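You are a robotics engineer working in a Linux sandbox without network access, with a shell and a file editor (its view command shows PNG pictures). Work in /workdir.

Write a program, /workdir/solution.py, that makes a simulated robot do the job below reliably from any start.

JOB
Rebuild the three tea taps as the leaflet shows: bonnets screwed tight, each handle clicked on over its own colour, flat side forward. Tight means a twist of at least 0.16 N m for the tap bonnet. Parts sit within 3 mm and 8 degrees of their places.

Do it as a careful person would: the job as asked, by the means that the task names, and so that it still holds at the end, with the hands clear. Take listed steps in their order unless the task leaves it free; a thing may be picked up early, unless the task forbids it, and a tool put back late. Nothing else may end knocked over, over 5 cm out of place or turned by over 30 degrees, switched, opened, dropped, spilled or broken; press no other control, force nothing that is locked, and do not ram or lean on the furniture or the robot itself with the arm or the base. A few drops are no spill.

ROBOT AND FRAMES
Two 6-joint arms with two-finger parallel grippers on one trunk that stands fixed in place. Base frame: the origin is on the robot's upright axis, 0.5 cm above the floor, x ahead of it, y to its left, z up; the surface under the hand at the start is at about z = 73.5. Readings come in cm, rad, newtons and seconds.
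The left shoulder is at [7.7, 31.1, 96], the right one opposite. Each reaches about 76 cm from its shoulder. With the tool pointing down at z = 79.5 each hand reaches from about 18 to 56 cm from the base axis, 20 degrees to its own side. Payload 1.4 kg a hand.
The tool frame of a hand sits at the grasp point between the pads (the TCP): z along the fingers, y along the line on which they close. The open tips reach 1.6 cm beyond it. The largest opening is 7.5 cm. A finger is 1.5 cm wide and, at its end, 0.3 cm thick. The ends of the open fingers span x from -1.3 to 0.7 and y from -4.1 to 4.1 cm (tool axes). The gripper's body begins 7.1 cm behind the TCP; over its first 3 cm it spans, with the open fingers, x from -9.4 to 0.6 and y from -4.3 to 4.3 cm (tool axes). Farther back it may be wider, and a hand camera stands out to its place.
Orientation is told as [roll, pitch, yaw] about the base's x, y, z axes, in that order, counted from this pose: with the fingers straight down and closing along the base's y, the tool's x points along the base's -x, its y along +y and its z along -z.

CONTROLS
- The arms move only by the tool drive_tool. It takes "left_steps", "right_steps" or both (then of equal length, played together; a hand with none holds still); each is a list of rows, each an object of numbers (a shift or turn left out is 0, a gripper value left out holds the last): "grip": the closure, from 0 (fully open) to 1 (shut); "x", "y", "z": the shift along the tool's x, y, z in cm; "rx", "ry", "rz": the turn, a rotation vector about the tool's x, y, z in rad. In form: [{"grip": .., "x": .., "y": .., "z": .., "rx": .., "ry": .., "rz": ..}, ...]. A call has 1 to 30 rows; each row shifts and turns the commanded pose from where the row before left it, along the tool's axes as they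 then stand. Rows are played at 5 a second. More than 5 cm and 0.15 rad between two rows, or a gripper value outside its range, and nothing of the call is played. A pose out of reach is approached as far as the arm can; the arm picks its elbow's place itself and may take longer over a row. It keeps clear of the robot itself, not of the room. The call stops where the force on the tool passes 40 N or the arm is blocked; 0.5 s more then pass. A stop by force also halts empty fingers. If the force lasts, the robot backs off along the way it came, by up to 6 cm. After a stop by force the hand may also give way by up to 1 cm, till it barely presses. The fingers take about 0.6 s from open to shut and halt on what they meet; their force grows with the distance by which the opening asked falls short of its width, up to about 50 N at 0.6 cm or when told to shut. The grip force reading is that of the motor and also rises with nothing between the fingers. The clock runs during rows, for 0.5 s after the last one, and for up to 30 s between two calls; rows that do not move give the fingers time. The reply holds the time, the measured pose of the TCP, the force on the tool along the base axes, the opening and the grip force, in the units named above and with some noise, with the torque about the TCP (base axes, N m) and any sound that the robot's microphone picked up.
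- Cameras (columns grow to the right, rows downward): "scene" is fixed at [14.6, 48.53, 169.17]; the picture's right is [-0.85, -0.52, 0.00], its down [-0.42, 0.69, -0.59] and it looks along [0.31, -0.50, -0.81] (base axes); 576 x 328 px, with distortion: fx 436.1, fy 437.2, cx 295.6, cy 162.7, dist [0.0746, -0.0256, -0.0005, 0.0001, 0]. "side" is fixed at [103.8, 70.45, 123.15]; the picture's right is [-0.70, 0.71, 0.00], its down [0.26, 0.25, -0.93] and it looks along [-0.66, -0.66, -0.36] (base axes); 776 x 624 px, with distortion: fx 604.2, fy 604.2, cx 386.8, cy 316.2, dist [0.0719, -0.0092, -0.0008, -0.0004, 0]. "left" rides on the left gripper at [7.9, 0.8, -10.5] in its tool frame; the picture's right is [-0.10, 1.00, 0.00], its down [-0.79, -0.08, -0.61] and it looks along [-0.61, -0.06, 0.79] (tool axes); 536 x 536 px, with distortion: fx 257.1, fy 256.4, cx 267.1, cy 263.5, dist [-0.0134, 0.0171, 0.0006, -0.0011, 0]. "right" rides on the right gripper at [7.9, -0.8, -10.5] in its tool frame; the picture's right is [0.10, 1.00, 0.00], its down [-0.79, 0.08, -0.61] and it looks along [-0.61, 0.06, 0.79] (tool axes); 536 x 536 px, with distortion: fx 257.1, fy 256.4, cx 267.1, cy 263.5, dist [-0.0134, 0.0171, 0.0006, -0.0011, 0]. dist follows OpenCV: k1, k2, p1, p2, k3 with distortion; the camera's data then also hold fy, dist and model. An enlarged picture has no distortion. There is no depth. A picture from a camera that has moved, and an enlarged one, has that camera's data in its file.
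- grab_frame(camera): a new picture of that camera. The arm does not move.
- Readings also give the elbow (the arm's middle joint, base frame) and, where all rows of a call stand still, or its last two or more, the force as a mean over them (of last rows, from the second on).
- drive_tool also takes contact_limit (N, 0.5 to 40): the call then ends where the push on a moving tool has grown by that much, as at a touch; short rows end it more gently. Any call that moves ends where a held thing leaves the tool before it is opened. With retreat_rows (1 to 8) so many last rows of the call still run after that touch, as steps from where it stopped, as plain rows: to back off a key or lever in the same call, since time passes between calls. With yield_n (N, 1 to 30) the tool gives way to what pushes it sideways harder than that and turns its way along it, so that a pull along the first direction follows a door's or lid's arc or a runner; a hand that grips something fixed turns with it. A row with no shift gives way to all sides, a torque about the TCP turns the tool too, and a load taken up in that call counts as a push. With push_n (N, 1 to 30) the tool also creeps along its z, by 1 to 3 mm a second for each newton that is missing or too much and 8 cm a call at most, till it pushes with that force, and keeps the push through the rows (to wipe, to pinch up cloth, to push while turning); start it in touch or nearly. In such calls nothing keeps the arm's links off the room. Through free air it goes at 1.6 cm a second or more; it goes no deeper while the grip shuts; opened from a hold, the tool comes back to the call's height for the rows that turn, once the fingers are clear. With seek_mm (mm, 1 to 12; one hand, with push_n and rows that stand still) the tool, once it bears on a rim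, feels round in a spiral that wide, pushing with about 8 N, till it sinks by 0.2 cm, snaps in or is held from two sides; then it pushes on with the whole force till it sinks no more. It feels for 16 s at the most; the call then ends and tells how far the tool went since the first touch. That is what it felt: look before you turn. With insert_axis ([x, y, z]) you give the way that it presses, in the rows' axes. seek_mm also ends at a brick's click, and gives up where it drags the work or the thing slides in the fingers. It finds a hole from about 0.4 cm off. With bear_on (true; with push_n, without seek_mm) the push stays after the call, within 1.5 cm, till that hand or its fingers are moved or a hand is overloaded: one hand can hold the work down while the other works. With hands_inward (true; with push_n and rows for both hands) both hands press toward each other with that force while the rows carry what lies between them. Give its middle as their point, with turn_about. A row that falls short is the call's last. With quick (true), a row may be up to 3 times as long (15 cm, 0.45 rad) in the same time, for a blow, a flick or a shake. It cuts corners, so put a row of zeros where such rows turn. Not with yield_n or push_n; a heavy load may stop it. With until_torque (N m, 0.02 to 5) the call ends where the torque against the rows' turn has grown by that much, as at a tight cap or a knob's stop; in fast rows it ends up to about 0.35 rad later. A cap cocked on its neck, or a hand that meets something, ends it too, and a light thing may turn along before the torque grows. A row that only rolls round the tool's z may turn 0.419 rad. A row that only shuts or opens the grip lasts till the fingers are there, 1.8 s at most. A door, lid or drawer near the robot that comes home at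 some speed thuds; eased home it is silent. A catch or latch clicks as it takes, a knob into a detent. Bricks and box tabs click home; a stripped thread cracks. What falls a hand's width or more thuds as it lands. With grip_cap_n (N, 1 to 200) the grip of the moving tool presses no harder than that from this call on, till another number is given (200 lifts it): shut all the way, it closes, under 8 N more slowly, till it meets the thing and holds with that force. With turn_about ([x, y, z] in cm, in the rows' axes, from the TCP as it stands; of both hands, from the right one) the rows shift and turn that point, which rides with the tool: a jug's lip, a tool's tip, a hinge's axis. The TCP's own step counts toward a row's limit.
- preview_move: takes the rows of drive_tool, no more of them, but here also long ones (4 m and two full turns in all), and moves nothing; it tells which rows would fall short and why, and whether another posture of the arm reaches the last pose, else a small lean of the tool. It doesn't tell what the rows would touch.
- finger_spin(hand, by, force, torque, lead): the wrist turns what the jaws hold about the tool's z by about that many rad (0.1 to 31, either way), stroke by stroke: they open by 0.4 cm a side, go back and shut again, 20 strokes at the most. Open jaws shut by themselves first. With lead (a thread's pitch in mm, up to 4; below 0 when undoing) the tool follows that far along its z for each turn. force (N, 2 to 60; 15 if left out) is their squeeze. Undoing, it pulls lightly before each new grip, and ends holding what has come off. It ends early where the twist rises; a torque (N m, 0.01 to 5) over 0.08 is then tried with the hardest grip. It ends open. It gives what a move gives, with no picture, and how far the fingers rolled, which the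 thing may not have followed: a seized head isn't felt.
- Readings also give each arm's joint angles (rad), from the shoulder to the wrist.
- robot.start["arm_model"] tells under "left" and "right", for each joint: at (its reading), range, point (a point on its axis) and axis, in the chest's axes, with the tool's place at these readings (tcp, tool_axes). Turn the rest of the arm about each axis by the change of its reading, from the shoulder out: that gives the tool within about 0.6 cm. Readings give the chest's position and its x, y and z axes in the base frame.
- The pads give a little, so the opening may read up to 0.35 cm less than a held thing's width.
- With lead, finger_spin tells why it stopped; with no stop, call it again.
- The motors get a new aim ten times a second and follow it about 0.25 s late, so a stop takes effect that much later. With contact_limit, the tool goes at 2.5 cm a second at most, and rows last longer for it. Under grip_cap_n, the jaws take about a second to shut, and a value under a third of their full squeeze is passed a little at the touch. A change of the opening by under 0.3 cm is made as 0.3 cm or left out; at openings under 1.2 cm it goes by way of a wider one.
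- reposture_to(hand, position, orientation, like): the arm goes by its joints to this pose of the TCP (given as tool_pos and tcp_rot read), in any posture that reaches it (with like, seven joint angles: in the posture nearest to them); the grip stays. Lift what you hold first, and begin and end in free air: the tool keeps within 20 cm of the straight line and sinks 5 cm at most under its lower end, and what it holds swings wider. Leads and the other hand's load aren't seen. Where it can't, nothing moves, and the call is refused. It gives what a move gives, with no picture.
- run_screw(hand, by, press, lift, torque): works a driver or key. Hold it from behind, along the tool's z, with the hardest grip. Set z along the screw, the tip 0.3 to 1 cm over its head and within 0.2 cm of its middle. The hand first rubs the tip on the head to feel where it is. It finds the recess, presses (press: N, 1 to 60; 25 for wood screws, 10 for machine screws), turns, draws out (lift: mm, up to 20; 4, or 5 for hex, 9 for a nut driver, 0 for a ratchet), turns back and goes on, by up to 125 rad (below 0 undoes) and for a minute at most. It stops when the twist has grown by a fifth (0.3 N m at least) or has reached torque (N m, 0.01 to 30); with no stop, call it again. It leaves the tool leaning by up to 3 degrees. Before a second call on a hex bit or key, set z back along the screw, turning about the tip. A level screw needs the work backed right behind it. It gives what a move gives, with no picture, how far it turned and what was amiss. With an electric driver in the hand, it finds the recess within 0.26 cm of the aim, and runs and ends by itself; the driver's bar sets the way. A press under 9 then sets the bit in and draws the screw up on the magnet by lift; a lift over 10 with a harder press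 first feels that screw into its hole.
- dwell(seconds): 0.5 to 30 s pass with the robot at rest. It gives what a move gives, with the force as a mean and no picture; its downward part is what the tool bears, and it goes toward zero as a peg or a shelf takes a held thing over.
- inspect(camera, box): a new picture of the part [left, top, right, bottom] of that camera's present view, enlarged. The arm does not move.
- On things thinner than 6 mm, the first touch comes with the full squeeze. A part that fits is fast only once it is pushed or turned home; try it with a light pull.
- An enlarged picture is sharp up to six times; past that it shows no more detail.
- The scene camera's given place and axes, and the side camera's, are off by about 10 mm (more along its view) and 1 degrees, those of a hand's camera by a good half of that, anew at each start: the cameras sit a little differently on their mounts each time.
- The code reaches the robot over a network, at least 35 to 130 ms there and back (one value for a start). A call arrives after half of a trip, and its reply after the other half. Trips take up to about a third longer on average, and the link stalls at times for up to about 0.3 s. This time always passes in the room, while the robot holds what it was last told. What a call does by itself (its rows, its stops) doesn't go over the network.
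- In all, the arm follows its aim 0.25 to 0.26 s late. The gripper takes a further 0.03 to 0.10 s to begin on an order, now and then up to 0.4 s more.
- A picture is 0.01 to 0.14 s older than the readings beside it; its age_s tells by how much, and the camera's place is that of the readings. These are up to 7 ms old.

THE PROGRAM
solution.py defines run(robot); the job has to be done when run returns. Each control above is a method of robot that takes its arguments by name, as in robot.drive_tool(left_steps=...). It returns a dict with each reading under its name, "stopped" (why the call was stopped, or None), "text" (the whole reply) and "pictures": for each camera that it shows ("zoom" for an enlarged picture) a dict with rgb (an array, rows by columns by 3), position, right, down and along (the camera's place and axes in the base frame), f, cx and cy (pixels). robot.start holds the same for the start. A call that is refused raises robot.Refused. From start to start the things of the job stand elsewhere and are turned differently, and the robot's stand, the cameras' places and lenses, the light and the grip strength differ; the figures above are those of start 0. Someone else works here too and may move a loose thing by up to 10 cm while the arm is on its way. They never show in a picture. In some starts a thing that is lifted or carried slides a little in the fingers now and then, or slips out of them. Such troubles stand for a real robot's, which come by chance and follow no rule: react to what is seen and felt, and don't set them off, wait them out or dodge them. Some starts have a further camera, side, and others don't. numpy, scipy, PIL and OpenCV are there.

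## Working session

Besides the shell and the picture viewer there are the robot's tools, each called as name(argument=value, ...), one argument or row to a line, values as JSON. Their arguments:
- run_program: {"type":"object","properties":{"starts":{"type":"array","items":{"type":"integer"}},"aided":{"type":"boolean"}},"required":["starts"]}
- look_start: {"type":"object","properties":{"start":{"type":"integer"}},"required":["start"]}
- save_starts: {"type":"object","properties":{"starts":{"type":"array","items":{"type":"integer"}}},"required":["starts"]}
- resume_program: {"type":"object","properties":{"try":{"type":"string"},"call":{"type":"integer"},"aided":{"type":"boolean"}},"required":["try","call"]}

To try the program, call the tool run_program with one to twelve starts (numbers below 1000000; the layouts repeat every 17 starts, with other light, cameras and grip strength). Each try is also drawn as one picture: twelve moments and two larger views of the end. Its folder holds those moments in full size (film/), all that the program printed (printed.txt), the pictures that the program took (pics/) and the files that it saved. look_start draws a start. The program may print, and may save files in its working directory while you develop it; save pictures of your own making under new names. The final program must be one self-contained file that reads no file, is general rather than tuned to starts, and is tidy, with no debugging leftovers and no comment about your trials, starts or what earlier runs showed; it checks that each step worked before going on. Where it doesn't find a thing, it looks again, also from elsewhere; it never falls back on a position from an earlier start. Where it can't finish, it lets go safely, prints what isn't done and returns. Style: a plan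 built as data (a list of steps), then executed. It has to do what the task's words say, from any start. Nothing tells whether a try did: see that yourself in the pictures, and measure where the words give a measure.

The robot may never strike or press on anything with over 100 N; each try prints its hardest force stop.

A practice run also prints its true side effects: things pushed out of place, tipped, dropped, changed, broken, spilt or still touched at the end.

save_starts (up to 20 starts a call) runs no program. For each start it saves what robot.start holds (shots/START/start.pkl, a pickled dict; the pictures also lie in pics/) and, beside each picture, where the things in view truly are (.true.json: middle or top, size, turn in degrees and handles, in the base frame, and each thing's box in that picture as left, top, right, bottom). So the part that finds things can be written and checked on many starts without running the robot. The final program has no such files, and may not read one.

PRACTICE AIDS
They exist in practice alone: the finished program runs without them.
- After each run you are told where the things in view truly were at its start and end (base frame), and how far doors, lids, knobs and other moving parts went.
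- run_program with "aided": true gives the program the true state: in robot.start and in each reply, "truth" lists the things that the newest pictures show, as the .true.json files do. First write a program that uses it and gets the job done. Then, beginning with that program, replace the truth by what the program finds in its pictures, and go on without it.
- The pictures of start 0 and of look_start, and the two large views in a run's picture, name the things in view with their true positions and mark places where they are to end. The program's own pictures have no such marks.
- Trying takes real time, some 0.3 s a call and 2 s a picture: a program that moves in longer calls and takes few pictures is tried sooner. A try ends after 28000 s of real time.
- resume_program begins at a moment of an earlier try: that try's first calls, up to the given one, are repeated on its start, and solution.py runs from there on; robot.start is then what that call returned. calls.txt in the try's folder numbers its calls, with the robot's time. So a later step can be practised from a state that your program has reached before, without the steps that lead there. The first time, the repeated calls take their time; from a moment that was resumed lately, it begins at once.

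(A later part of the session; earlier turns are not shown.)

```bash
cd /workdir && ls . dev && wc -l dev/m*.py && cat dev/m1_geom.py dev/m2_shape.py
```

```text
.:
dev
mont.py
pics
runs
shots
solution.py
start0
t.py
tmp

dev:
ba.py
base0.py
bias.py
brief.py
build.py
devlog.py
dry.py
lag.py
m1_geom.py
m2_shape.py
m3_things.py
m4_vision.py
m5_arm.py
m6_hand.py
m7_work.py
m9_job.py
offl.py
old
pm.py
stands.py
sub.py
util.py
v.py
x1.py
x2.py
   94 dev/m1_geom.py
  226 dev/m2_shape.py
  110 dev/m3_things.py
  148 dev/m4_vision.py
  159 dev/m5_arm.py
  176 dev/m6_hand.py
  255 dev/m7_work.py
  175 dev/m9_job.py
 1343 total
import functools
import itertools
import re
from collections import namedtuple

import cv2
import numpy as np
from scipy.spatial import ConvexHull
from scipy.spatial.transform import Rotation

# ---------------------------------------------------------------- poses
# A pose is a 4 x 4 matrix, a twist is (shift, rotation vector); lengths are in cm.

UP = np.array([0.0, 0.0, 1.0])
TOOL_DOWN = np.diag([-1.0, 1.0, -1.0])
DEG = np.pi / 180
norm = np.linalg.norm


def unit(v):
    return v / np.maximum(norm(v, axis=-1, keepdims=True), 1e-12)


def wrap(angle, period=2 * np.pi):
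    return (angle + period / 2) % period - period / 2


def turn(vector):
    return cv2.Rodrigues(np.asarray(vector, float))[0]


def turn_vector(rotation):
    return Rotation.from_matrix(rotation).as_rotvec()


def pose(place=(0, 0, 0), rotation=np.eye(3)):
    out = np.eye(4)
    out[:3, :3], out[:3, 3] = rotation, place
    return out


def flat_pose(x, y, z, yaw=0.0):
    return pose((x, y, z), turn(UP * yaw))


def raised(p, height):
    return pose(UP * height) @ p


def about(point, rotation):
    """The motion that turns things about a point."""
    return pose(point - rotation @ point, rotation)


def inv(p):
    return pose(-p[:3, :3].T @ p[:3, 3], p[:3, :3].T)


def carry(p, points):
    return np.asarray(points, float) @ p[:3, :3].T + p[:3, 3]


def from_twist(twist):
    return pose(twist[:3], turn(twist[3:]))


def to_twist(p):
    return np.r_[p[:3, 3], turn_vector(p[:3, :3])]


def yaw_of(p):
    return np.arctan2(-p[0, 1], p[1, 1])


def lean_of(p):
    """Angle between a pose's z and the z of the frame that it is given in."""
    return np.arccos(np.clip(p[2, 2], -1, 1))


def align(a, b):
    """The least rotation that takes the unit vector a to b."""
    axis = np.cross(a, b)
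    return turn(unit(axis) * np.arctan2(norm(axis), a @ b))


def spread(shift, angle, frame=np.eye(4)):
    """Covariance of a twist that has these deviations along and about the axes of frame."""
    rotation, place = frame[:3, :3], frame[:3, 3]
    adjoint = np.zeros((6, 6))
    adjoint[:3, :3] = adjoint[3:, 3:] = rotation
    adjoint[:3, 3:] = np.cross(place, rotation.T).T
    root = adjoint * np.r_[np.broadcast_to(shift, 3), np.broadcast_to(angle, 3)]
    return root @ root.T

from m1_geom import *  #dev

# ---------------------------------------------------------------- shapes
# A shape is a set of solids. Seen from a point, it gives the edges that a picture should show:
# rows of place, tangent, outward direction and the tint that fades across the edge.

TINTS = {"red": (1, -0.5, -0.5), "yellow": (0.5, 0.5, -1), "green": (-0.6, 1, -0.4),
         "blue": (-1, 0, 1), "black": (-1, -1, -1), "bright": (1, 1, 1), "any": (0, 0, 0)}


def edge_rows(places, tangents, outward, tint):
    rows = np.empty((len(places), 12))
    rows[:, :3], rows[:, 3:6], rows[:, 6:9], rows[:, 9:] = places, tangents, outward, TINTS[tint]
    return rows


def line_edge(a, b, outward, tint, step):
    a, b = np.asarray(a, float), np.asarray(b, float)
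    count = int(norm(b - a) / step + 0.5)
    share = (np.arange(count)[:, None] + 0.5) / max(count, 1)
    return edge_rows(a + share * (b - a), unit(b - a), outward, tint)


def arc_edge(radius, z, first, last, outward, tint, step):
    count = int(abs(last - first) * radius / step + 0.5)
    angle = first + (np.arange(count) + 0.5) / max(count, 1) * (last - first)
    radial = np.c_[np.cos(angle), np.sin(angle), np.zeros(count)]
    return edge_rows(radial * radius + UP * z, radial[:, [1, 0, 2]] * (-1, 1, 0),
                     radial * outward[0] + UP * outward[1], tint)


class Lathe:
    """A turned solid. profile: (radius, z) from the bottom up; creases: profile index -> tint
    above that ring; holes: (radius, tint) of rings that show on the top face."""

    def __init__(self, profile, tint, creases=None, holes=()):
        self.profile = np.array([(0, profile[0][1]), *profile, (0, profile[-1][1])], float)
        self.tint, self.creases, self.holes = tint, creases or {}, holes
        self.normals = unit(np.diff(self.profile, axis=0)[:, ::-1] * (1, -1))

    def edges(self, eye, step):
        if self.tint is None:
            return []
        heading, reach = np.arctan2(eye[1], eye[0]), np.hypot(eye[0], eye[1])
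        (radius, z), (side, rise) = self.profile[:-1].T, self.normals.T
        facing = np.arccos(np.clip((side * radius + rise * (z - eye[2])) / (side * reach + 1e-9), -1, 1))
        rows = []
        for k, half in enumerate(facing):
            for sign in (1, -1) if 0 < half < np.pi else ():
                angle = heading + sign * half
                axes = np.array([(np.cos(angle), np.sin(angle), 0), UP])
                rows.append(line_edge(*self.profile[k:k + 2] @ axes, self.normals[k] @ axes, self.tint, step))
        for k in range(1, len(facing)):
            below, above = self.normals[k - 1:k + 1]
            near, far = sorted(facing[k - 1:k + 1])
            for sign in (1, -1) if below[0] * above[1] > below[1] * above[0] else ():
                rows.append(arc_edge(*self.profile[k], heading + sign * near, heading + sign * far,
                                     below + above, self.tint, step))
            if k - 1 in self.creases:
                rows.append(arc_edge(*self.profile[k], heading - 0.9 * near, heading + 0.9 * near,
                                     unit(self.profile[k - 1] - self.profile[k]), self.creases[k - 1], step))
        for hole, tint in self.holes if eye[2] - self.profile[-1, 1] > 0.15 * reach else ():
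            rows.append(arc_edge(hole, self.profile[-1, 1], 0, 2 * np.pi, (1, 0), tint, step))
        return rows

    def hides(self, places, eye, margin):
        low, high = self.profile[:-1], self.profile[1:]
        tall = high[:, 1] - low[:, 1] > 1e-6
        low, high = low[tall], high[tall]
        way = eye - places
        climb = np.where(abs(way[:, 2:]) < 1e-9, 1e-9, way[:, 2:])
        ends = np.array([low[:, 1], high[:, 1]])
        ends[0, 0] -= margin
        ends[1, -1] += margin
        first, last = np.clip(np.sort((ends[:, None] - places[:, 2:]) / climb, axis=0), 0, 1)
        slope = (high[:, 0] - low[:, 0]) / (high[:, 1] - low[:, 1])
        start, growth = low[:, 0] + margin + slope * (places[:, 2:] - low[:, 1]), slope * climb
        a = (way[:, :2] ** 2).sum(1, keepdims=True) - growth ** 2
        b = (way[:, :2] * places[:, :2]).sum(1, keepdims=True) - start * growth
        c = (places[:, :2] ** 2).sum(1, keepdims=True) - start ** 2
        t = np.array([first, last, np.clip(-b / np.maximum(a, 1e-9), first, last)])
        return ((((a * t + 2 * b) * t + c).min(0) < 0) & (last > first)).any(1)

    def distance(self, places):
        flat = np.c_[norm(places[:, :2], axis=1), places[:, 2]]
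        offset, way = flat[:, None] - self.profile[:-1], np.diff(self.profile, axis=0)
        share = np.clip((offset * way).sum(2) / (way ** 2).sum(1), 0, 1)
        inside = flat[:, 0] < np.interp(flat[:, 1], self.profile[1:-1, 1], self.profile[1:-1, 0], 0, 0)
        return norm(offset - share[..., None] * way, axis=2).min(1) * np.where(inside, -1, 1)

    def corners(self):
        angle = np.arange(16) * np.pi / 8
        return np.array([(r * np.cos(a), r * np.sin(a), z) for r, z in self.profile[1:-1] for a in angle])


class Coil(Lathe):
    """A wire wound round z. climb: (turns, z) along it. It hides things as a full cylinder would."""

    def __init__(self, radius, wire, climb):
        turns, heights = np.transpose(climb)
        super().__init__([(radius + wire, heights[0] - wire), (radius + wire, heights[-1] + wire)], "any")
        self.radius, self.wire, self.turns, self.heights = radius, wire, turns, heights

    def edges(self, eye, step):
        along = np.arange(0, self.turns[-1], 1.5 * step / (2 * np.pi * self.radius))
        radial = np.c_[np.cos(2 * np.pi * along), np.sin(2 * np.pi * along), 0 * along]
        core = radial * self.radius + UP * np.interp(along, self.turns, self.heights)[:, None]
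        tangent, to_eye = unit(np.gradient(core, axis=0)), unit(eye - core)
        nearest_turn = abs(along - (self.turns[-1] if eye[2] > self.heights.mean() else 0)) < 0.9
        front = nearest_turn | (radial @ unit(eye * (1, 1, 0)) > 0.2)
        side = unit(np.cross(tangent, to_eye))
        return [edge_rows(core + sign * self.wire * side, tangent, sign * side, "any")[front] for sign in (1, -1)]

    def hides(self, places, eye, margin):
        own = (margin < 0) & (abs(self.distance(places)) < 2.1 * self.wire)
        return super().hides(places, eye, margin) & ~own


class Block:
    """A convex solid given by its corners; with a tint, its outline shows."""

    def __init__(self, corners, tint=None):
        self.points, self.tint = np.array(corners, float), tint
        hull = ConvexHull(self.points)
        self.faces = hull.equations
        self.ridges = [(face, other, np.delete(hull.simplices[face], k))
                       for face, others in enumerate(hull.neighbors) for k, other in enumerate(others)]

    def edges(self, eye, step):
        front = self.faces[:, :3] @ eye + self.faces[:, 3] > 0
        return [line_edge(*self.points[ends], self.faces[face, :3] + self.faces[other, :3], self.tint, step)
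                for face, other, ends in self.ridges if self.tint and front[face] and not front[other]]

    def hides(self, places, eye, margin):
        height = places @ self.faces[:, :3].T + self.faces[:, 3] - margin
        rate = (eye - places) @ self.faces[:, :3].T + 1e-12
        t = -height / rate
        return np.where(rate < 0, t, 0).max(1).clip(0) < np.where(rate > 0, t, 1).min(1).clip(None, 1)

    def distance(self, places):
        return (places @ self.faces[:, :3].T + self.faces[:, 3]).max(1)

    def corners(self):
        return self.points


class Union:
    """Solids of one colour, of which only the common outline shows."""

    def __init__(self, *solids):
        self.solids = solids

    def edges(self, eye, step):
        out = []
        for solid in self.solids:
            rows = np.vstack([np.empty((0, 12)), *solid.edges(eye, step)])
            behind = eye + 2 * (rows[:, :3] + 0.04 * unit(rows[:, 6:9]) - eye)
            rest = shape_of(*(other for other in self.solids if other is not solid))
            out.append(rows[~hidden(rest, behind, eye, 0)])
        return out

    def hides(self, places, eye, margin):
        return hidden(shape_of(*self.solids), places, eye, margin)

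    def distance(self, places):
        return distance_to(shape_of(*self.solids), places)

    def corners(self):
        return np.vstack([solid.corners() for solid in self.solids])


def box(xs, ys, zs, tint=None):
    return Block(list(itertools.product(xs, ys, zs)), tint)


def placed(shape, at):
    """A shape is a list of (solid, pose); this gives it in the frame in which it stands at `at`."""
    return [(solid, at @ p) for solid, p in shape]


def shape_of(*solids):
    return [(solid, np.eye(4)) for solid in solids]


def hidden(shape, places, eye, margin):
    out = np.zeros(len(places), bool)
    for solid, p in shape:
        back = inv(p)
        out |= solid.hides(carry(back, places), carry(back, eye), margin)
    return out


@functools.cache
def ball_round(solid):
    corners = solid.corners()
    middle = (corners.min(0) + corners.max(0)) / 2
    return middle, norm(corners - middle, axis=1).max()


def distance_to(shape, places, limit=4.0):
    out = np.full(len(places), limit)
    for solid, p in shape:
        middle, radius = ball_round(solid)
        near = np.flatnonzero(((places - carry(p, middle)) ** 2).sum(1) < (radius + limit) ** 2)
        if len(near):
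            out[near] = np.minimum(out[near], solid.distance(carry(inv(p), places[near])))
    return out


def corners_of(shape):
    return np.vstack([np.empty((0, 3))] + [carry(p, solid.corners()) for solid, p in shape])


def edges_of(shape, eye, pitch, others=()):
    """Edges of a shape that are seen from eye, about pitch (rad) apart and clear of other shapes."""
    out = [np.empty((0, 12))]
    for solid, p in shape:
        local = carry(inv(p), eye)
        for rows in solid.edges(local, pitch * max(norm(local), 8)):
            rows[:, :9] = (rows[:, :9].reshape(-1, 3) @ p[:3, :3].T).reshape(-1, 9)
            rows[:, :3] += p[:3, 3]
            out.append(rows)
    rows = np.vstack(out)
    rows = rows[~hidden(shape, rows[:, :3], eye, -0.03)]
    return rows[~hidden(others, rows[:, :3], eye, 0.08)]
```

```bash
cd /workdir && cat dev/m3_things.py dev/m4_vision.py
```

```text
from m2_shape import *  #dev

# ---------------------------------------------------------------- the things of the job
# A part's frame has z along its axis and its origin where the part bears on its seat.
# The tap stand's and the boards' frames lie on the table, x pointing away from the worker.

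TAPS = {"red": 9.5, "yellow": 0.0, "green": -9.5}
NECK_TOP = 9.7
BOARD_HALF = (9.5, 8.5)
BOARD_TOP = {"drain board": 1.2, "peg board": 0.8}
BOARD_ROWS = (5.5, 0.0, -5.5)

# column: where on its board; width: between the pads; gape: the fingers' opening round it; hold: the pads'
# height on it; squeeze: N. Heights in the tap: clear of it, where it is let go, and seated.
Kind = namedtuple("Kind", "board column width gape hold squeeze clear release seat")
KINDS = {
    "plug": Kind("drain board", -6.0, 2.2, 3.9, 1.65, 12, 9.7, 8.85, 7.0),
    "stem": Kind("drain board", 0.0, 0.8, 2.6, 2.9, 20, 10.5, 8.9, 9.0),
    "spring": Kind("drain board", 6.0, 1.5, 3.1, 1.4, 10, 13.0, 9.45, 9.3),
    "bonnet": Kind("peg board", -5.0, 4.2, 5.3, 1.0, 30, 13.0, 9.3, 8.75),
    "handle": Kind("peg board", 4.5, 2.9, 4.5, 5.2, 45, 13.0, 11.85, 11.75),
}


def patch(xs, ys, z, tint):
    return box(xs, ys, (z - 0.01, z), tint)


def tap_shape(colour):
    return shape_of(
        Lathe([(0.735, 3.39), (0.84, 5.6), (1.69, 6.46), (1.69, 7.28)], "black"),
        Lathe([(1.71, 7.28), (1.71, 8.29)], colour, {0: colour}),
        Lathe([(1.69, 8.29), (1.69, 8.62), (1.54, 8.72), (1.54, 9.58), (1.5, NECK_TOP)], "black",
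              {0: "black"}, [(1.21, "any")]),
        patch((-3.99, -2.01), (-3.79, 3.79), 0.52, colour))


def stand_shape():
    along_x, along_y = turn((0, np.pi / 2, 0)), turn((np.pi / 2, 0, 0))
    shape = shape_of(patch((-4.23, 8.8), (-14.32, 14.32), 0.5, "any"))
    shape.append((Lathe([(1.58, -12.32), (1.58, 12.32)], "any"), pose((6.5, 0, 7), along_y)))
    for colour, y in TAPS.items():
        shape += placed(tap_shape(colour), pose((0, y, 0)))
        shape.append((Lathe([(0.8, 1.4), (0.8, 3.6), (1.15, 3.6), (1.15, 5)], None), pose((0, y, 7), along_x)))
    post = Lathe([(1.6, 0.5), (1.6, 0.8), (1, 0.8), (1, 6)], None)
    return shape + [(post, pose((6.5, y, 0))) for y in (-4.75, 4.75)]


def board_shape(name):
    (x, y), top = BOARD_HALF, BOARD_TOP[name]
    return shape_of(box((-x, x), (-y, y), (0, top), "blue"))


@functools.cache
def handle_shape(colour):
    levels = ((0.605, 0.88, 1.2), (0.62, 1.44, 6.0), (0.52, 1.2, 6.4))
    corners = [(a * x, b * y, z) for thick, wide, z in levels for a in (1, -1) for b in (1, -1)
               for x, y in ((thick, wide - 0.15), (thick - 0.15, wide))]
    return shape_of(Union(Lathe([(0.92, 0), (0.92, 1.27)], colour), Block(corners, colour)))


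PART_SHAPES = {
    "plug": shape_of(Lathe([(0.86, 0), (1.15, 0.39), (1.15, 2)], "red", {2: "any"}, [(0.44, "any")])),
    "stem": shape_of(Lathe([(0.22, -0.8), (0.39, -0.55), (0.39, 0), (0.95, 0), (0.95, 0.31), (0.4, 0.31), (0.4, 3.75),
                            (0.26, 4)], "any")),
    "spring": [(Coil(0.655, 0.093, [(0, 0.095), (0.6, 0.11), (5.4, 1.89), (6, 1.905)]), flat_pose(0, 0, 0, -np.pi / 2))],
    "bonnet": shape_of(Lathe([(2.09, 0), (2.09, 1.6), (1.2, 3)], "any", {1: "any", 2: "any"}, [(0.476, "any")])),
}


FIXTURE_SHAPES = {"stand": stand_shape(), **{name: board_shape(name) for name in BOARD_TOP}}


class Part:
    """A loose part. It lies at `at` in the frame of `on`: a board, the stand or a hand."""

    def __init__(self, name, on, at):
        self.name, self.kind, self.on, self.at = name, KINDS[name], on, at
        self.colour, self.tap, self.clicked = "any", None, False

    @property
    def shape(self):
        return handle_shape(self.colour) if self.name == "handle" else PART_SHAPES[self.name]

    @property
    def middle(self):
        return ball_round(self.shape[0][0])[0]


@functools.cache
def hand_shape(opening):
    """Both fingers and the gripper's body in the tool frame."""
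    levels = ((1.6, 0.6, -0.5, -0.04, 0.26), (-0.93, 0.62, -2.79, 0.07, 0.68), (-2.6, 0.64, -4.24, 0.14, 1.33),
              (-4.0, 0.65, -5.73, 0.2, 1.91), (-6.0, 0.6, -9.0, 0.25, 2.8))
    shape = shape_of(box((-9.4, 0.6), (-7, 7), (-12, -5.9)))
    for side in (1, -1):
        rings = [[(x, side * (opening / 2 + y), z) for x in (front, back) for y in (inner, outer)]
                 for z, front, back, inner, outer in levels]
        shape += shape_of(Union(*(Block(rings[k] + rings[k + 1], "black" if k < 3 else None) for k in range(4))))
    return shape


def board_pattern():
    x, y = BOARD_HALF
    return [((-x - 3, x + 3), (-y - 3, y + 3), "any"), ((-x, x), (-y, y), "blue")]


def stand_pattern():
    labels = [((-4, -2), (y - 3.8, y + 3.8), colour) for colour, y in TAPS.items()]
    return [((-4.2, 0), (-14.3, 14.3), "any"), *labels]
from m3_things import *  #dev

# ---------------------------------------------------------------- fitting shapes to pictures

Fit = namedtuple("Fit", "pose cov support count")
Sight = namedtuple("Sight", "view camera others")


class View:
    """A picture without distortion. The camera's frame is right, down, along."""

    def __init__(self, picture):
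        self.rgb = np.asarray(picture["rgb"])
        self.f, self.centre = picture["f"], np.array([picture["cx"], picture["cy"]]) - 0.3
        self.size = np.array(self.rgb.shape[1::-1])
        axes = np.array([picture["right"], picture["down"], picture["along"]]).T
        self.stated = pose(picture["position"], Rotation.from_matrix(axes).as_matrix())
        self.smooth = cv2.GaussianBlur(self.rgb.astype(np.float32), (0, 0), 0.7)
        self.slopes = [cv2.Sobel(self.smooth, -1, *order, scale=0.125) for order in ((1, 0), (0, 1))]

    def project(self, points):
        return self.f * points[..., :2] / np.maximum(points[..., 2:], 1e-3) + self.centre

    def rays(self, pixels):
        flat = (np.asarray(pixels, float) - self.centre) / self.f
        return unit(np.concatenate([flat, np.ones_like(flat[..., :1])], -1))

    def shows(self, pixels, border=2):
        return ((pixels > border) & (pixels < self.size - 1 - border)).all(-1)

    def strength(self, pixels, normals, tints):
        """For a row of pixels per edge: the slope across that edge, and how much it looks like it."""
        gx, gy = (cv2.remap(slope, pixels.astype(np.float32), None, cv2.INTER_LINEAR) for slope in self.slopes)
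        nx, ny = normals[:, 0, None, None], normals[:, 1, None, None]
        across = gx * nx + gy * ny
        size, sideways = norm(across, axis=2) + 1e-6, norm(gy * nx - gx * ny, axis=2)
        fading = -np.einsum("ijk,ik->ij", across, unit(tints)) / size
        sense = np.where(tints.any(1)[:, None], np.clip(fading * 5 + 0.3, 0, 1), 1)
        straight = np.clip(1.5 - 2 * sideways / size, 0, 1)
        return size, sense * straight * size ** 2 / (size ** 2 + 25) * (0.7 + 0.3 * size / (size + 25))


class Trace:
    """The edges of a shape at a pose as one sight should show them."""

    def __init__(self, shape, at, sight, spacing):
        self.view, lens = sight.view, inv(sight.camera) @ at
        rows = edges_of(shape, inv(lens)[:3, 3], spacing / self.view.f, placed(sight.others, inv(at)))
        rows = rows[self.view.shows(self.view.project(carry(lens, rows[:, :3])), 3)]
        self.places, self.tints = rows[:, :3], rows[:, 9:]
        points = carry(lens, self.places)
        self.pixels = self.view.project(points)
        plane = np.cross(points, rows[:, 3:6] @ lens[:3, :3].T)
        plane *= np.where((plane * (rows[:, 6:9] @ lens[:3, :3].T)).sum(1, keepdims=True) < 0, -1, 1)
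        plane /= norm(plane[:, :2], axis=1, keepdims=True) + 1e-12
        self.normals = plane[:, :2]
        pull = plane @ lens[:3, :3] * self.view.f / points[:, 2:]
        self.jacobian = np.c_[pull, np.cross(self.places, pull)]

    def profile(self, reach):
        offsets = np.arange(-reach, reach + 1.0)
        pixels = self.pixels[:, None] + self.normals[:, None] * offsets[:, None]
        return self.view.strength(pixels, self.normals, self.tints)

    def peaks(self, reach):
        """Offsets (px, outward) and scores of the picture's edges that lie across each edge."""
        size, score = self.profile(reach)
        before, here, after = size[:, :-2], size[:, 1:-1], size[:, 2:]
        score = score[:, 1:-1] * ((here >= before) & (here > after))
        nearby = cv2.dilate(size, np.ones((1, 9)))[:, 1:-1]
        offsets = np.arange(1 - reach, reach) + (0.5 * (after - before) / (2 * here - before - after + 1e-9)).clip(-1, 1)
        return offsets, score * np.clip(3 * here / nearby - 0.3, 0, 1)


def refine(shape, guess, cov, sights, start=None, blurs=(5, 3, 1.6, 1.0), spacing=4):
    """Pulls a shape's edges onto the pictures' edges, from coarse to fine; guess and cov are the prior."""
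    at, prior = guess if start is None else start, np.linalg.inv(cov)
    for blur in blurs:
        traces = [t for t in (Trace(shape, at, sight, spacing) for sight in sights) if len(t.pixels)]
        if not traces:
            return Fit(guess, cov, 0.0, 0)
        offsets, scores = (np.vstack(part) for part in zip(*(t.peaks(int(3 * blur + 4)) for t in traces)))
        jacobian = np.vstack([t.jacobian for t in traces])
        gone, step = to_twist(inv(guess) @ at), np.zeros(6)
        for width in np.linspace(1.2, 0.8, 6) * blur:
            weights = scores * np.exp(-0.5 * ((offsets - (jacobian @ step)[:, None]) / width) ** 2)
            total = weights.sum(1)
            target = (weights * offsets).sum(1) / (total + 1e-9)
            trust = total / (total + 0.3) / (1.5 * width) ** 2
            information = jacobian.T @ (jacobian * trust[:, None]) + prior
            step = np.linalg.solve(information, jacobian.T @ (trust * target) - prior @ gone)
        at = at @ from_twist(step)
    near = np.exp(-0.5 * ((offsets - (jacobian @ step)[:, None]) / 1.2) ** 2)
    return Fit(at, np.linalg.inv(information), float((scores * near).max(1).mean()), len(jacobian))


def slide(shape, guess, sight, reach, best=3):
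    """Poses that best overlay the picture when the shape's image slides by up to reach pixels."""
    trace = Trace(shape, guess, sight, 6)
    if len(trace.pixels) < 8:
        return [guess]
    pick = slice(None, None, 1 + len(trace.pixels) // 400)
    line = np.arange(-reach, reach + 1, 2.0)
    shifts = np.dstack(np.meshgrid(line, line)).reshape(-1, 2)
    score = sight.view.strength(trace.pixels[pick, None] + shifts, trace.normals[pick], trace.tints[pick])[1]
    score = cv2.GaussianBlur(score.mean(0).reshape(len(line), -1), (0, 0), 1.0)
    tops = np.where(score == cv2.dilate(score, np.ones((3, 3))), score, 0).ravel()
    middle = trace.pixels.mean(0)
    swings = [align(sight.view.rays(middle), sight.view.rays(middle + shifts[k])) for k in np.argsort(-tops)[:best]]
    return [sight.camera @ pose(rotation=swing) @ inv(sight.camera) @ guess for swing in swings]


def locate(shape, guess, cov, sight, reach):
    """The best fit of a shape whose image may lie up to reach pixels from the guess."""
    fits = [refine(shape, guess, cov, [sight], start, spacing=6) for start in slide(shape, guess, sight, reach)]
    return refine(shape, guess, cov, [sight], max(fits, key=lambda fit: fit.support).pose, (2, 1.2, 0.8))



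def chroma(rgb):
    """Colour apart from brightness."""
    return (rgb - rgb.mean(-1, keepdims=True)) / (rgb.mean(-1, keepdims=True) + 25)


def match_pattern(sight, pattern, z, yaws, best=3):
    """Level poses at which a flat pattern of (xs, ys, tint) patches best matches the picture."""
    cells = np.moveaxis(np.mgrid[15:90:0.5, -65:65:0.5, z:z + 1:2][..., 0], 0, -1)
    pixels = sight.view.project(carry(inv(sight.camera), cells))
    seen = chroma(cv2.remap(sight.view.smooth, pixels.astype(np.float32), None, cv2.INTER_LINEAR))
    inside = sight.view.shows(pixels)
    seen[~inside] = np.median(seen[inside], axis=0)
    spots, scores = np.moveaxis(np.mgrid[-18:18.1:0.5, -18:18.1:0.5], 0, -1), []
    for yaw in yaws:
        x, y = np.moveaxis(spots @ turn(UP * yaw)[:2, :2], -1, 0)
        mask, model = np.zeros(x.shape, bool), np.zeros(x.shape + (3,))
        for xs, ys, tint in pattern:
            within = (xs[0] < x) & (x < xs[1]) & (ys[0] < y) & (y < ys[1])
            mask[within], model[within] = True, TINTS[tint]
        model[mask] -= model[mask].mean(0)
        agreement = sum(cv2.filter2D(seen[..., k], -1, model[..., k]) for k in range(3)) / norm(model)
        variance = cv2.filter2D(seen ** 2, -1, mask * 1.0) - cv2.filter2D(seen, -1, mask * 1.0) ** 2 / mask.sum()
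        scores.append(agreement / np.sqrt(variance.sum(-1) + 0.01 * mask.sum()))
    scores, found = np.array(scores), []
    for _ in range(best):
        k, i, j = np.unravel_index(scores.argmax(), scores.shape)
        found.append(flat_pose(*cells[i, j], yaws[k]))
        scores[:, norm(cells - cells[i, j], axis=-1) < 5] = -1
    return found
```

```bash
cd /workdir && cat dev/m5_arm.py dev/m6_hand.py
```

```text
from m4_vision import *  #dev

# ---------------------------------------------------------------- moving an arm

JOINTS = [0, 1, 3, 4, 5, 6]
FRICTION_LAG = np.array([4, 16, 8, 8, 7, 6]) * 1e-3
BACKLASH = np.array([2.7, 0, 0, 0, 1, 0]) * 1e-3
STIFFNESS = np.array([80, 80, 80, 10, 10, 10]) * 100.0
LEAST_ROOM = np.array([0.05, 0.05, 0.2, 0.06, 0.15, 0.06])
EASY_ROOM = np.array([0.3, 0.3, 1.15, 0.3, 0.6, 0.3])
TURNING_COST = np.array([0.3, 0, 0, 0, 0.2, 0.08])
FULL_OPENING = 7.5


def tool_rotation(yaw, tilt):
    """Fingers down, then tilted so that they point outward along yaw; they close level."""
    return turn(UP * yaw) @ turn((0, -tilt, 0)) @ TOOL_DOWN


class Chain:
    """An arm's kinematics. Joint angles and poses may come in stacks."""

    def __init__(self, start, side):
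        model = start["arm_model"][side]
        chest = pose(start["chest position"], Rotation.from_matrix(np.transpose(start["chest axes"])).as_matrix())
        self.home, self.range = np.array(model["at"])[JOINTS], np.array(model["range"])[JOINTS].T
        self.ahead = self.home * (0, 1, 1, 1, 1, 0)
        self.points = carry(chest, model["point"])[JOINTS]
        self.axes = unit(np.array(model["axis"])[JOINTS]) @ chest[:3, :3].T
        self.tool = chest @ pose(model["tcp"], Rotation.from_matrix(np.transpose(model["tool_axes"])).as_matrix())

    def forward(self, angles):
        """The tool's pose and the Jacobian."""
        moved, points, axes = np.broadcast_to(np.eye(4), angles.shape[:-1] + (4, 4)), [], []
        for point, axis, angle in zip(self.points, self.axes, np.moveaxis(angles - self.home, -1, 0)):
            points.append(moved[..., :3, :3] @ point + moved[..., :3, 3])
            axes.append(moved[..., :3, :3] @ axis)
            screw = np.zeros((4, 4))
            screw[:3, :3], screw[:3, 3] = np.cross(np.eye(3), axis), np.cross(point, axis)
            angle = angle[..., None, None]
            moved = moved @ (np.eye(4) + np.sin(angle) * screw + (1 - np.cos(angle)) * (screw @ screw))
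        tool, points, axes = moved @ self.tool, np.stack(points, -1), np.stack(axes, -1)
        return tool, np.concatenate([np.cross(axes, tool[..., :3, 3:] - points, axis=-2), axes], -2)

    def solve(self, goals, seed=None):
        """Joint angles for poses, and how far (cm) they miss."""
        seed = self.ahead if seed is None else seed
        angles, weight = np.broadcast_to(seed, goals.shape[:-2] + (6,)), np.repeat([1.0, 20.0], 3)
        for _ in range(30):
            tool, jacobian = self.forward(angles)
            swing = turn_vector(goals[..., :3, :3] @ np.swapaxes(tool[..., :3, :3], -1, -2))
            error = np.concatenate([(goals - tool)[..., :3, 3], swing], -1) * weight
            if abs(error).max() < 1e-3:
                break
            pull = np.swapaxes(jacobian, -1, -2) * weight
            step = np.linalg.solve(pull @ np.swapaxes(pull, -1, -2) + 0.5 * np.eye(6), pull @ error[..., None])[..., 0]
            angles = np.clip(angles + step / np.maximum(1, abs(step).max(-1, keepdims=True) / 0.3),
                             self.range[0] + (0, 0, 0.1, 0, 0, 0), self.range[1])
        return angles, norm(error, axis=-1)

    def strain(self, goals):
        """How near poses bring the joints to their ends and the elbow to stretching; inf out of reach."""
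        angles, miss = self.solve(goals)
        room = np.minimum(angles - self.range[0], self.range[1] - angles)
        reached = (miss < 0.05) & (room > LEAST_ROOM).all(-1)
        strain = np.maximum(1 - room / EASY_ROOM, 0) ** 2 + TURNING_COST * (angles - self.ahead) ** 2
        return np.where(reached, strain.sum(-1), np.inf)


class Arm:
    """Moves an arm whose joints lag and sag, and whose hand is turned against its readings by skew."""

    def __init__(self, robot, side):
        self.robot, self.side, self.chain = robot, side, Chain(robot.start, side)
        self.skew, self.sag, self.angles = np.eye(4), np.zeros(6), self.chain.home
        self.take(robot.start)
        self.aim = self.read

    def take(self, reply):
        own = {key.split("_", 1)[1]: value for key, value in reply.items() if key.startswith(self.side + "_")}
        self.read = pose(own["tool_pos"], Rotation.from_euler("xyz", own["tcp_rot"]).as_matrix() @ TOOL_DOWN)
        motors = self.chain.solve(self.read, np.array(own["joint angles"])[JOINTS])[0]
        self.angles = np.clip(self.angles, motors - BACKLASH, motors + BACKLASH)
        self.posture = self.chain.forward(self.angles)[0]
        self.force, self.torque = np.array(own["ft_force"]), np.array(own["ft_torque"])
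        self.opening, self.stopped = own["grip_width"], reply.get("stopped")
        note_move(self, reply)  #dev

    @property
    def tool(self):
        return self.posture @ self.skew

    def play(self, aims, opening=None, **options):
        """Leads the commanded pose through the aims."""
        rows = []
        for aim in aims:
            twist = to_twist(inv(self.aim) @ aim)
            count = int(max(norm(twist[:3]) / 4.9, norm(twist[3:]) / 0.145)) + 1
            for k in range(count):
                row = np.r_[turn(-twist[3:] * k / count) @ twist[:3], twist[3:]] / count
                rows.append(dict(zip(("x", "y", "z", "rx", "ry", "rz"), row.tolist())))
            self.aim = aim
        if opening is not None:
            rows[0]["grip"] = float(np.clip(1 - opening / FULL_OPENING, 0, 1))
        for first in range(0, len(rows), 30):
            self.take(self.robot.drive_tool(**{self.side + "_steps": rows[first:first + 30]}, **options))
            if self.stopped:
                self.aim = self.read
                break

    def follow(self, poses, push=0.0, twist=0.0, learn=0.0, **options):
        """Takes the tool through poses, ahead by what friction holds back and by what it takes to push down
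        (N) and to twist clockwise (N m). The share learn of the miss that remains is put down to sag."""
        before, trend, aims = self.angles, 0, []
        for angles in self.chain.solve(np.array(poses) @ inv(self.skew))[0]:
            trend = np.clip(trend + (angles - before) / 0.0025, -2, 2)
            load = self.chain.forward(angles)[1].T @ (0, 0, -push, 0, 0, -100 * twist) / STIFFNESS
            aims.append(self.chain.forward(angles + (FRICTION_LAG + BACKLASH) * np.tanh(trend) + self.sag + load)[0])
            before = angles
        self.play(aims, **options)
        if not self.stopped:
            self.sag = np.clip(self.sag + learn * np.clip(before - self.angles, -0.01, 0.01), -0.03, 0.03)

    def grip(self, opening, squeeze=15):
        """Moves the fingers and waits till they rest."""
        self.follow([self.tool], opening=opening, grip_cap_n=squeeze)
        for _ in range(6):
            before = self.opening
            if abs(before - opening) < 0.15:
                break
            self.take(self.robot.dwell(seconds=0.5))
            if abs(self.opening - before) < 0.03:
                break

    def line(self, start, goal, step):
        shift, swing = (goal - start)[:3, 3], turn_vector(goal[:3, :3] @ start[:3, :3].T)
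        count = int(max(norm(shift) / step, norm(swing) / 0.12)) + 1
        return [pose(start[:3, 3] + share * shift, turn(share * swing) @ start[:3, :3])
                for share in np.arange(1, count + 1) / count]

    def arc(self, start, goal):
        """The way between two poses on which all joints turn evenly."""
        first, last = self.chain.solve(np.array([start, goal]) @ inv(self.skew))[0]
        count = int(norm((last - first) / (0.06, 0.07, 0.08, 0.12, 0.12, 0.13))) + 2
        return list(self.chain.forward(np.linspace(first, last, count)[1:])[0] @ self.skew)

    def go(self, goal, step=3.0, **options):
        self.follow(self.line(self.tool, goal, step), **options)

    def misses(self, goal, point):
        """How far (cm) this point of the tool frame is from where goal puts it; height and turn count less."""
        shift = carry(goal, point) - carry(self.tool, point)
        return max(norm(shift * (1, 1, 0.5)), 4 * norm(to_twist(inv(goal) @ self.tool)[3:]))

    def settle(self, goal, point, within):
        for _ in range(6):
            if self.misses(goal, point) < within:
                break
            self.go(goal, step=1.0, learn=0.3)
from m5_arm import *  #dev

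# ---------------------------------------------------------------- an arm with its camera

PAD = np.array([-0.1, 0.0, 1.25])
TABLE_HEIGHT = 73.5


class Trouble(Exception):
    """A step did not work."""


class SeeingArm(Arm):
    """Readings are off by more than the parts allow, so each arm keeps the places of the stand and the
    boards as its own camera last showed them, and looks again after every longer move."""

    def __init__(self, robot, side, parts):
        self.parts, self.places, self.seen_from = parts, {}, {}
        super().__init__(robot, side)
        self.outward = 1 if side == "left" else -1
        self.wide = View(robot.start["pictures"][side])
        self.mount = inv(self.read) @ self.wide.stated

    @property
    def camera(self):
        return self.tool @ self.mount

    @property
    def held(self):
        return next((part for part in self.parts if part.on == self.side), None)

    def frame(self, name):
        return self.tool if name == self.side else self.places[name]

    def where(self, part):
        return self.frame(part.on) @ part.at

    def shape(self, name, but=None):
        """A board, the stand or this hand with the parts on it."""
        bare = hand_shape(round(self.opening, 1)) if name == self.side else FIXTURE_SHAPES[name]
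        return bare + [s for part in self.parts if part.on == name and part is not but
                       for s in placed(part.shape, part.at)]

    def things(self, but=None):
        return [s for name, at in self.places.items() if name != but for s in placed(self.shape(name, but), at)]

    def sight(self, view, but=None):
        return Sight(view, self.camera, self.things(but) + placed(self.shape(self.side, but), self.tool))

    def picture(self, points=None):
        """The whole view, or an enlargement that holds these points."""
        low, high = np.zeros(2), self.wide.size
        if points is not None:
            pixels = self.wide.project(carry(inv(self.camera), points))
            half = np.clip(np.ptp(pixels, axis=0).max() / 2 + 22, 60, high.min() / 2)
            middle = np.clip((pixels.min(0) + pixels.max(0)) / 2, half, high - half)
            low, high = middle - half, middle + half
        reply = self.robot.inspect(camera=self.side, box=[int(edge) for edge in (*low, *high)])
        note_pic(self, reply, mount=self.mount, places=dict(self.places), zoom=points is not None, parts=[(p.name, p.on, p.at, p.colour) for p in self.parts], fits=[])  #dev
        return View(reply["pictures"]["zoom"])

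    def calibrate(self):
        """Finds how the camera sits on the hand from where it shows the fingers."""
        doubt = spread((0.35, 0.35, 0.7), 0.4 * DEG, self.mount)
        fit = locate(hand_shape(self.opening), np.eye(4), doubt, Sight(self.picture(), self.mount, ()), 36)
        say('mount', self.side, to_twist(fit.pose) * [1, 1, 1, 57, 57, 57], fit.support)  #dev
        if fit.support > 0.55:
            self.mount = inv(fit.pose) @ self.mount
        return fit.support > 0.55

    def anchor(self, name, at):
        """What stands on the table is level: any lean that it seems to have is the hand's."""
        level = about(self.tool[:3, 3], align(at[:3, 2], UP))
        self.skew = inv(self.posture) @ level @ self.tool
        self.places[name], self.seen_from[name] = level @ at, self.tool

    def find(self, name, view):
        """Searches a picture for the stand or a board."""
        sight = self.sight(view, name)
        if name == "stand":
            guesses = match_pattern(sight, stand_pattern(), TABLE_HEIGHT + 1, np.arange(-60, 61, 5) * DEG)
        else:
            spots = match_pattern(sight, board_pattern(), TABLE_HEIGHT + 1, np.arange(-45, 45, 5) * DEG)
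            guesses = [spot @ flat_pose(0, 0, 0, k * np.pi / 2) for spot in spots for k in range(4)]
        fits = []
        for guess in (raised(guess, -1) for guess in guesses):
            doubt = spread(1.0, (0, 0, 0.1)) + spread(0.5, 3 * DEG, inv(guess) @ self.tool)
            fits.append(locate(self.shape(name), guess, doubt, sight, 10))
        fit = max(fits, key=lambda fit: fit.support * min(fit.count, 150))
        note_fit(name, fit)  #dev
        say('find', len(LOG) - 1, self.side, name, np.array([f.support for f in fits]), fit.count)  #dev
        found = fit.support > 0.5 and fit.count > 100
        if found:
            self.anchor(name, fit.pose)
        return found

    def look(self, name):
        """Measures the place of the stand or a board afresh."""
        guess, gone = self.places[name], to_twist(inv(self.seen_from.get(name, np.eye(4))) @ self.tool)
        far = min(norm(gone[:3]) + 15 * norm(gone[3:]), 25)
        doubt = spread(0.15 + 0.04 * far, (0.3 + 0.07 * far) * DEG, inv(guess) @ self.tool)
        fit = locate(self.shape(name), guess, doubt, self.sight(self.picture(), name), 8 + far)
        note_fit(name, fit)  #dev
        say('   look', len(LOG) - 1, name, fit.support, fit.count, 'shift', carry(fit.pose @ inv(guess), self.tool[:3, 3]) - self.tool[:3, 3], to_twist(inv(guess) @ fit.pose)[3:] / DEG)  #dev
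        seen = fit.support > 0.42 and fit.count > 60
        if seen:
            self.anchor(name, fit.pose)
        return seen

    def examine(self, part, doubt, reach=0.5):
        """Fits a part to an enlarged picture; doubt is a covariance in the part's frame."""
        guess = self.where(part)
        view = self.picture(corners_of(placed(part.shape, guess)))
        pixels = reach * view.f / norm((guess - self.camera)[:3, 3])
        fit = locate(part.shape, guess, doubt, self.sight(view, part), pixels)
        note_fit(self.parts.index(part), fit)  #dev
        say('   examine', len(LOG) - 1, part.name, part.on, fit.support, fit.count, 'moved', carry(fit.pose, part.middle) - carry(guess, part.middle), turn_vector((fit.pose @ inv(guess))[:3, :3]) / DEG, true_near(part, fit.pose))  #dev
        seen = fit.support > 0.3 and fit.count > 30
        if seen:
            part.at = inv(self.frame(part.on)) @ fit.pose
        return seen

    def colours(self, points):
        """The colours that the camera shows at these points."""
        view = self.picture(points)
        pixels = view.project(carry(inv(self.camera), points))[None].astype(np.float32)
        return chroma(cv2.remap(cv2.medianBlur(view.smooth, 5), pixels, None, cv2.INTER_LINEAR))[0]

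    def outline(self, opening):
        """Points all over the fingers, the gripper's body and the camera."""
        points = [carry(self.mount, list(itertools.product((-2, 0, 2), (-2, 0, 2), (-3, 0.5))))]
        for solid, _ in hand_shape(round(opening, 1)):
            for corners in (block.points for block in getattr(solid, "solids", [solid])):
                points += [(a + b) / 2 for a, b in itertools.combinations_with_replacement(corners, 2)]
        return np.unique(np.vstack(points).round(1), axis=0)

    def clearance(self, poses, points, but=None):
        """For each pose of the tool, how far these points of it surely stay from the table and the things."""
        places = np.vstack([carry(p, points) for p in poses])
        table = min(self.places.values(), key=lambda at: norm((at - poses[0])[:3, 3]))[2, 3]
        gaps = np.minimum(distance_to(self.things(but), places), places[:, 2] - table)
        return (gaps.reshape(len(poses), -1) - 0.05 * norm((points - PAD) * (1, 0, 1), axis=1)).min(1)

    def costs(self, poses, part):
        """How awkward it is to come down to each of these poses with the fingers round a part. The camera
        should not swing out beyond the boards, where other things stand."""
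        flat = poses.reshape(-1, 4, 4)
        across = inv(self.places["stand"])
        bench, lens = corners_of(placed(self.things(), across))[:, 1], (across @ flat @ self.mount)[:, 1, 3]
        costs = np.where(flat[:, 2, 2] < -0.15, 0.03 * (lens - lens.clip(bench.min(), bench.max())) ** 2, np.inf)
        for height, weight in ((0, 1.0), (2.5, 0.2), (5.5, 0.2)):
            live = np.flatnonzero(np.isfinite(costs))
            if len(live):
                costs[live] += weight * self.chain.strain(raised(flat[live], height) @ inv(self.skew))
            live = np.flatnonzero(np.isfinite(costs))
            if len(live):
                gap = self.clearance(raised(flat[live], height + 0.3), self.outline(part.kind.gape), part)
                costs[live] += weight * np.where(gap > 0.1, np.maximum(0.8 - gap, 0) ** 2, np.inf)
        return costs.reshape(poses.shape[:-2])

    def travel(self, goal, opening=None):
        """Up, across and down, as high as it takes to stay clear of things."""
        load = corners_of(placed(self.held.shape, self.held.at) if self.held else [])[::3]
        points, ends = np.vstack([self.outline(max(self.opening, opening or 0)), load]), (self.tool, goal)
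        for height in min(end[2, 3] for end in ends) + np.arange(0, 24, 1.5):
            tops = [raised(end, max(height - end[2, 3], 0)) for end in ends]
            across = self.arc(*tops)
            if not self.places or self.clearance([tops[0], *across], points).min() > 1.6:
                break
        self.follow(self.line(self.tool, tops[0], 2) + across + self.line(tops[1], goal, 2), learn=0.3, opening=opening)
        if self.stopped:
            raise Trouble("the arm was stopped on its way")

    def stand_at(self, x, y, z, yaw, tilt, opening=None):
        """Goes to a pose given for the left arm, or to its mirror image."""
        self.travel(pose((x, y * self.outward, z), tool_rotation(yaw * self.outward * DEG, tilt * DEG)), opening)
```

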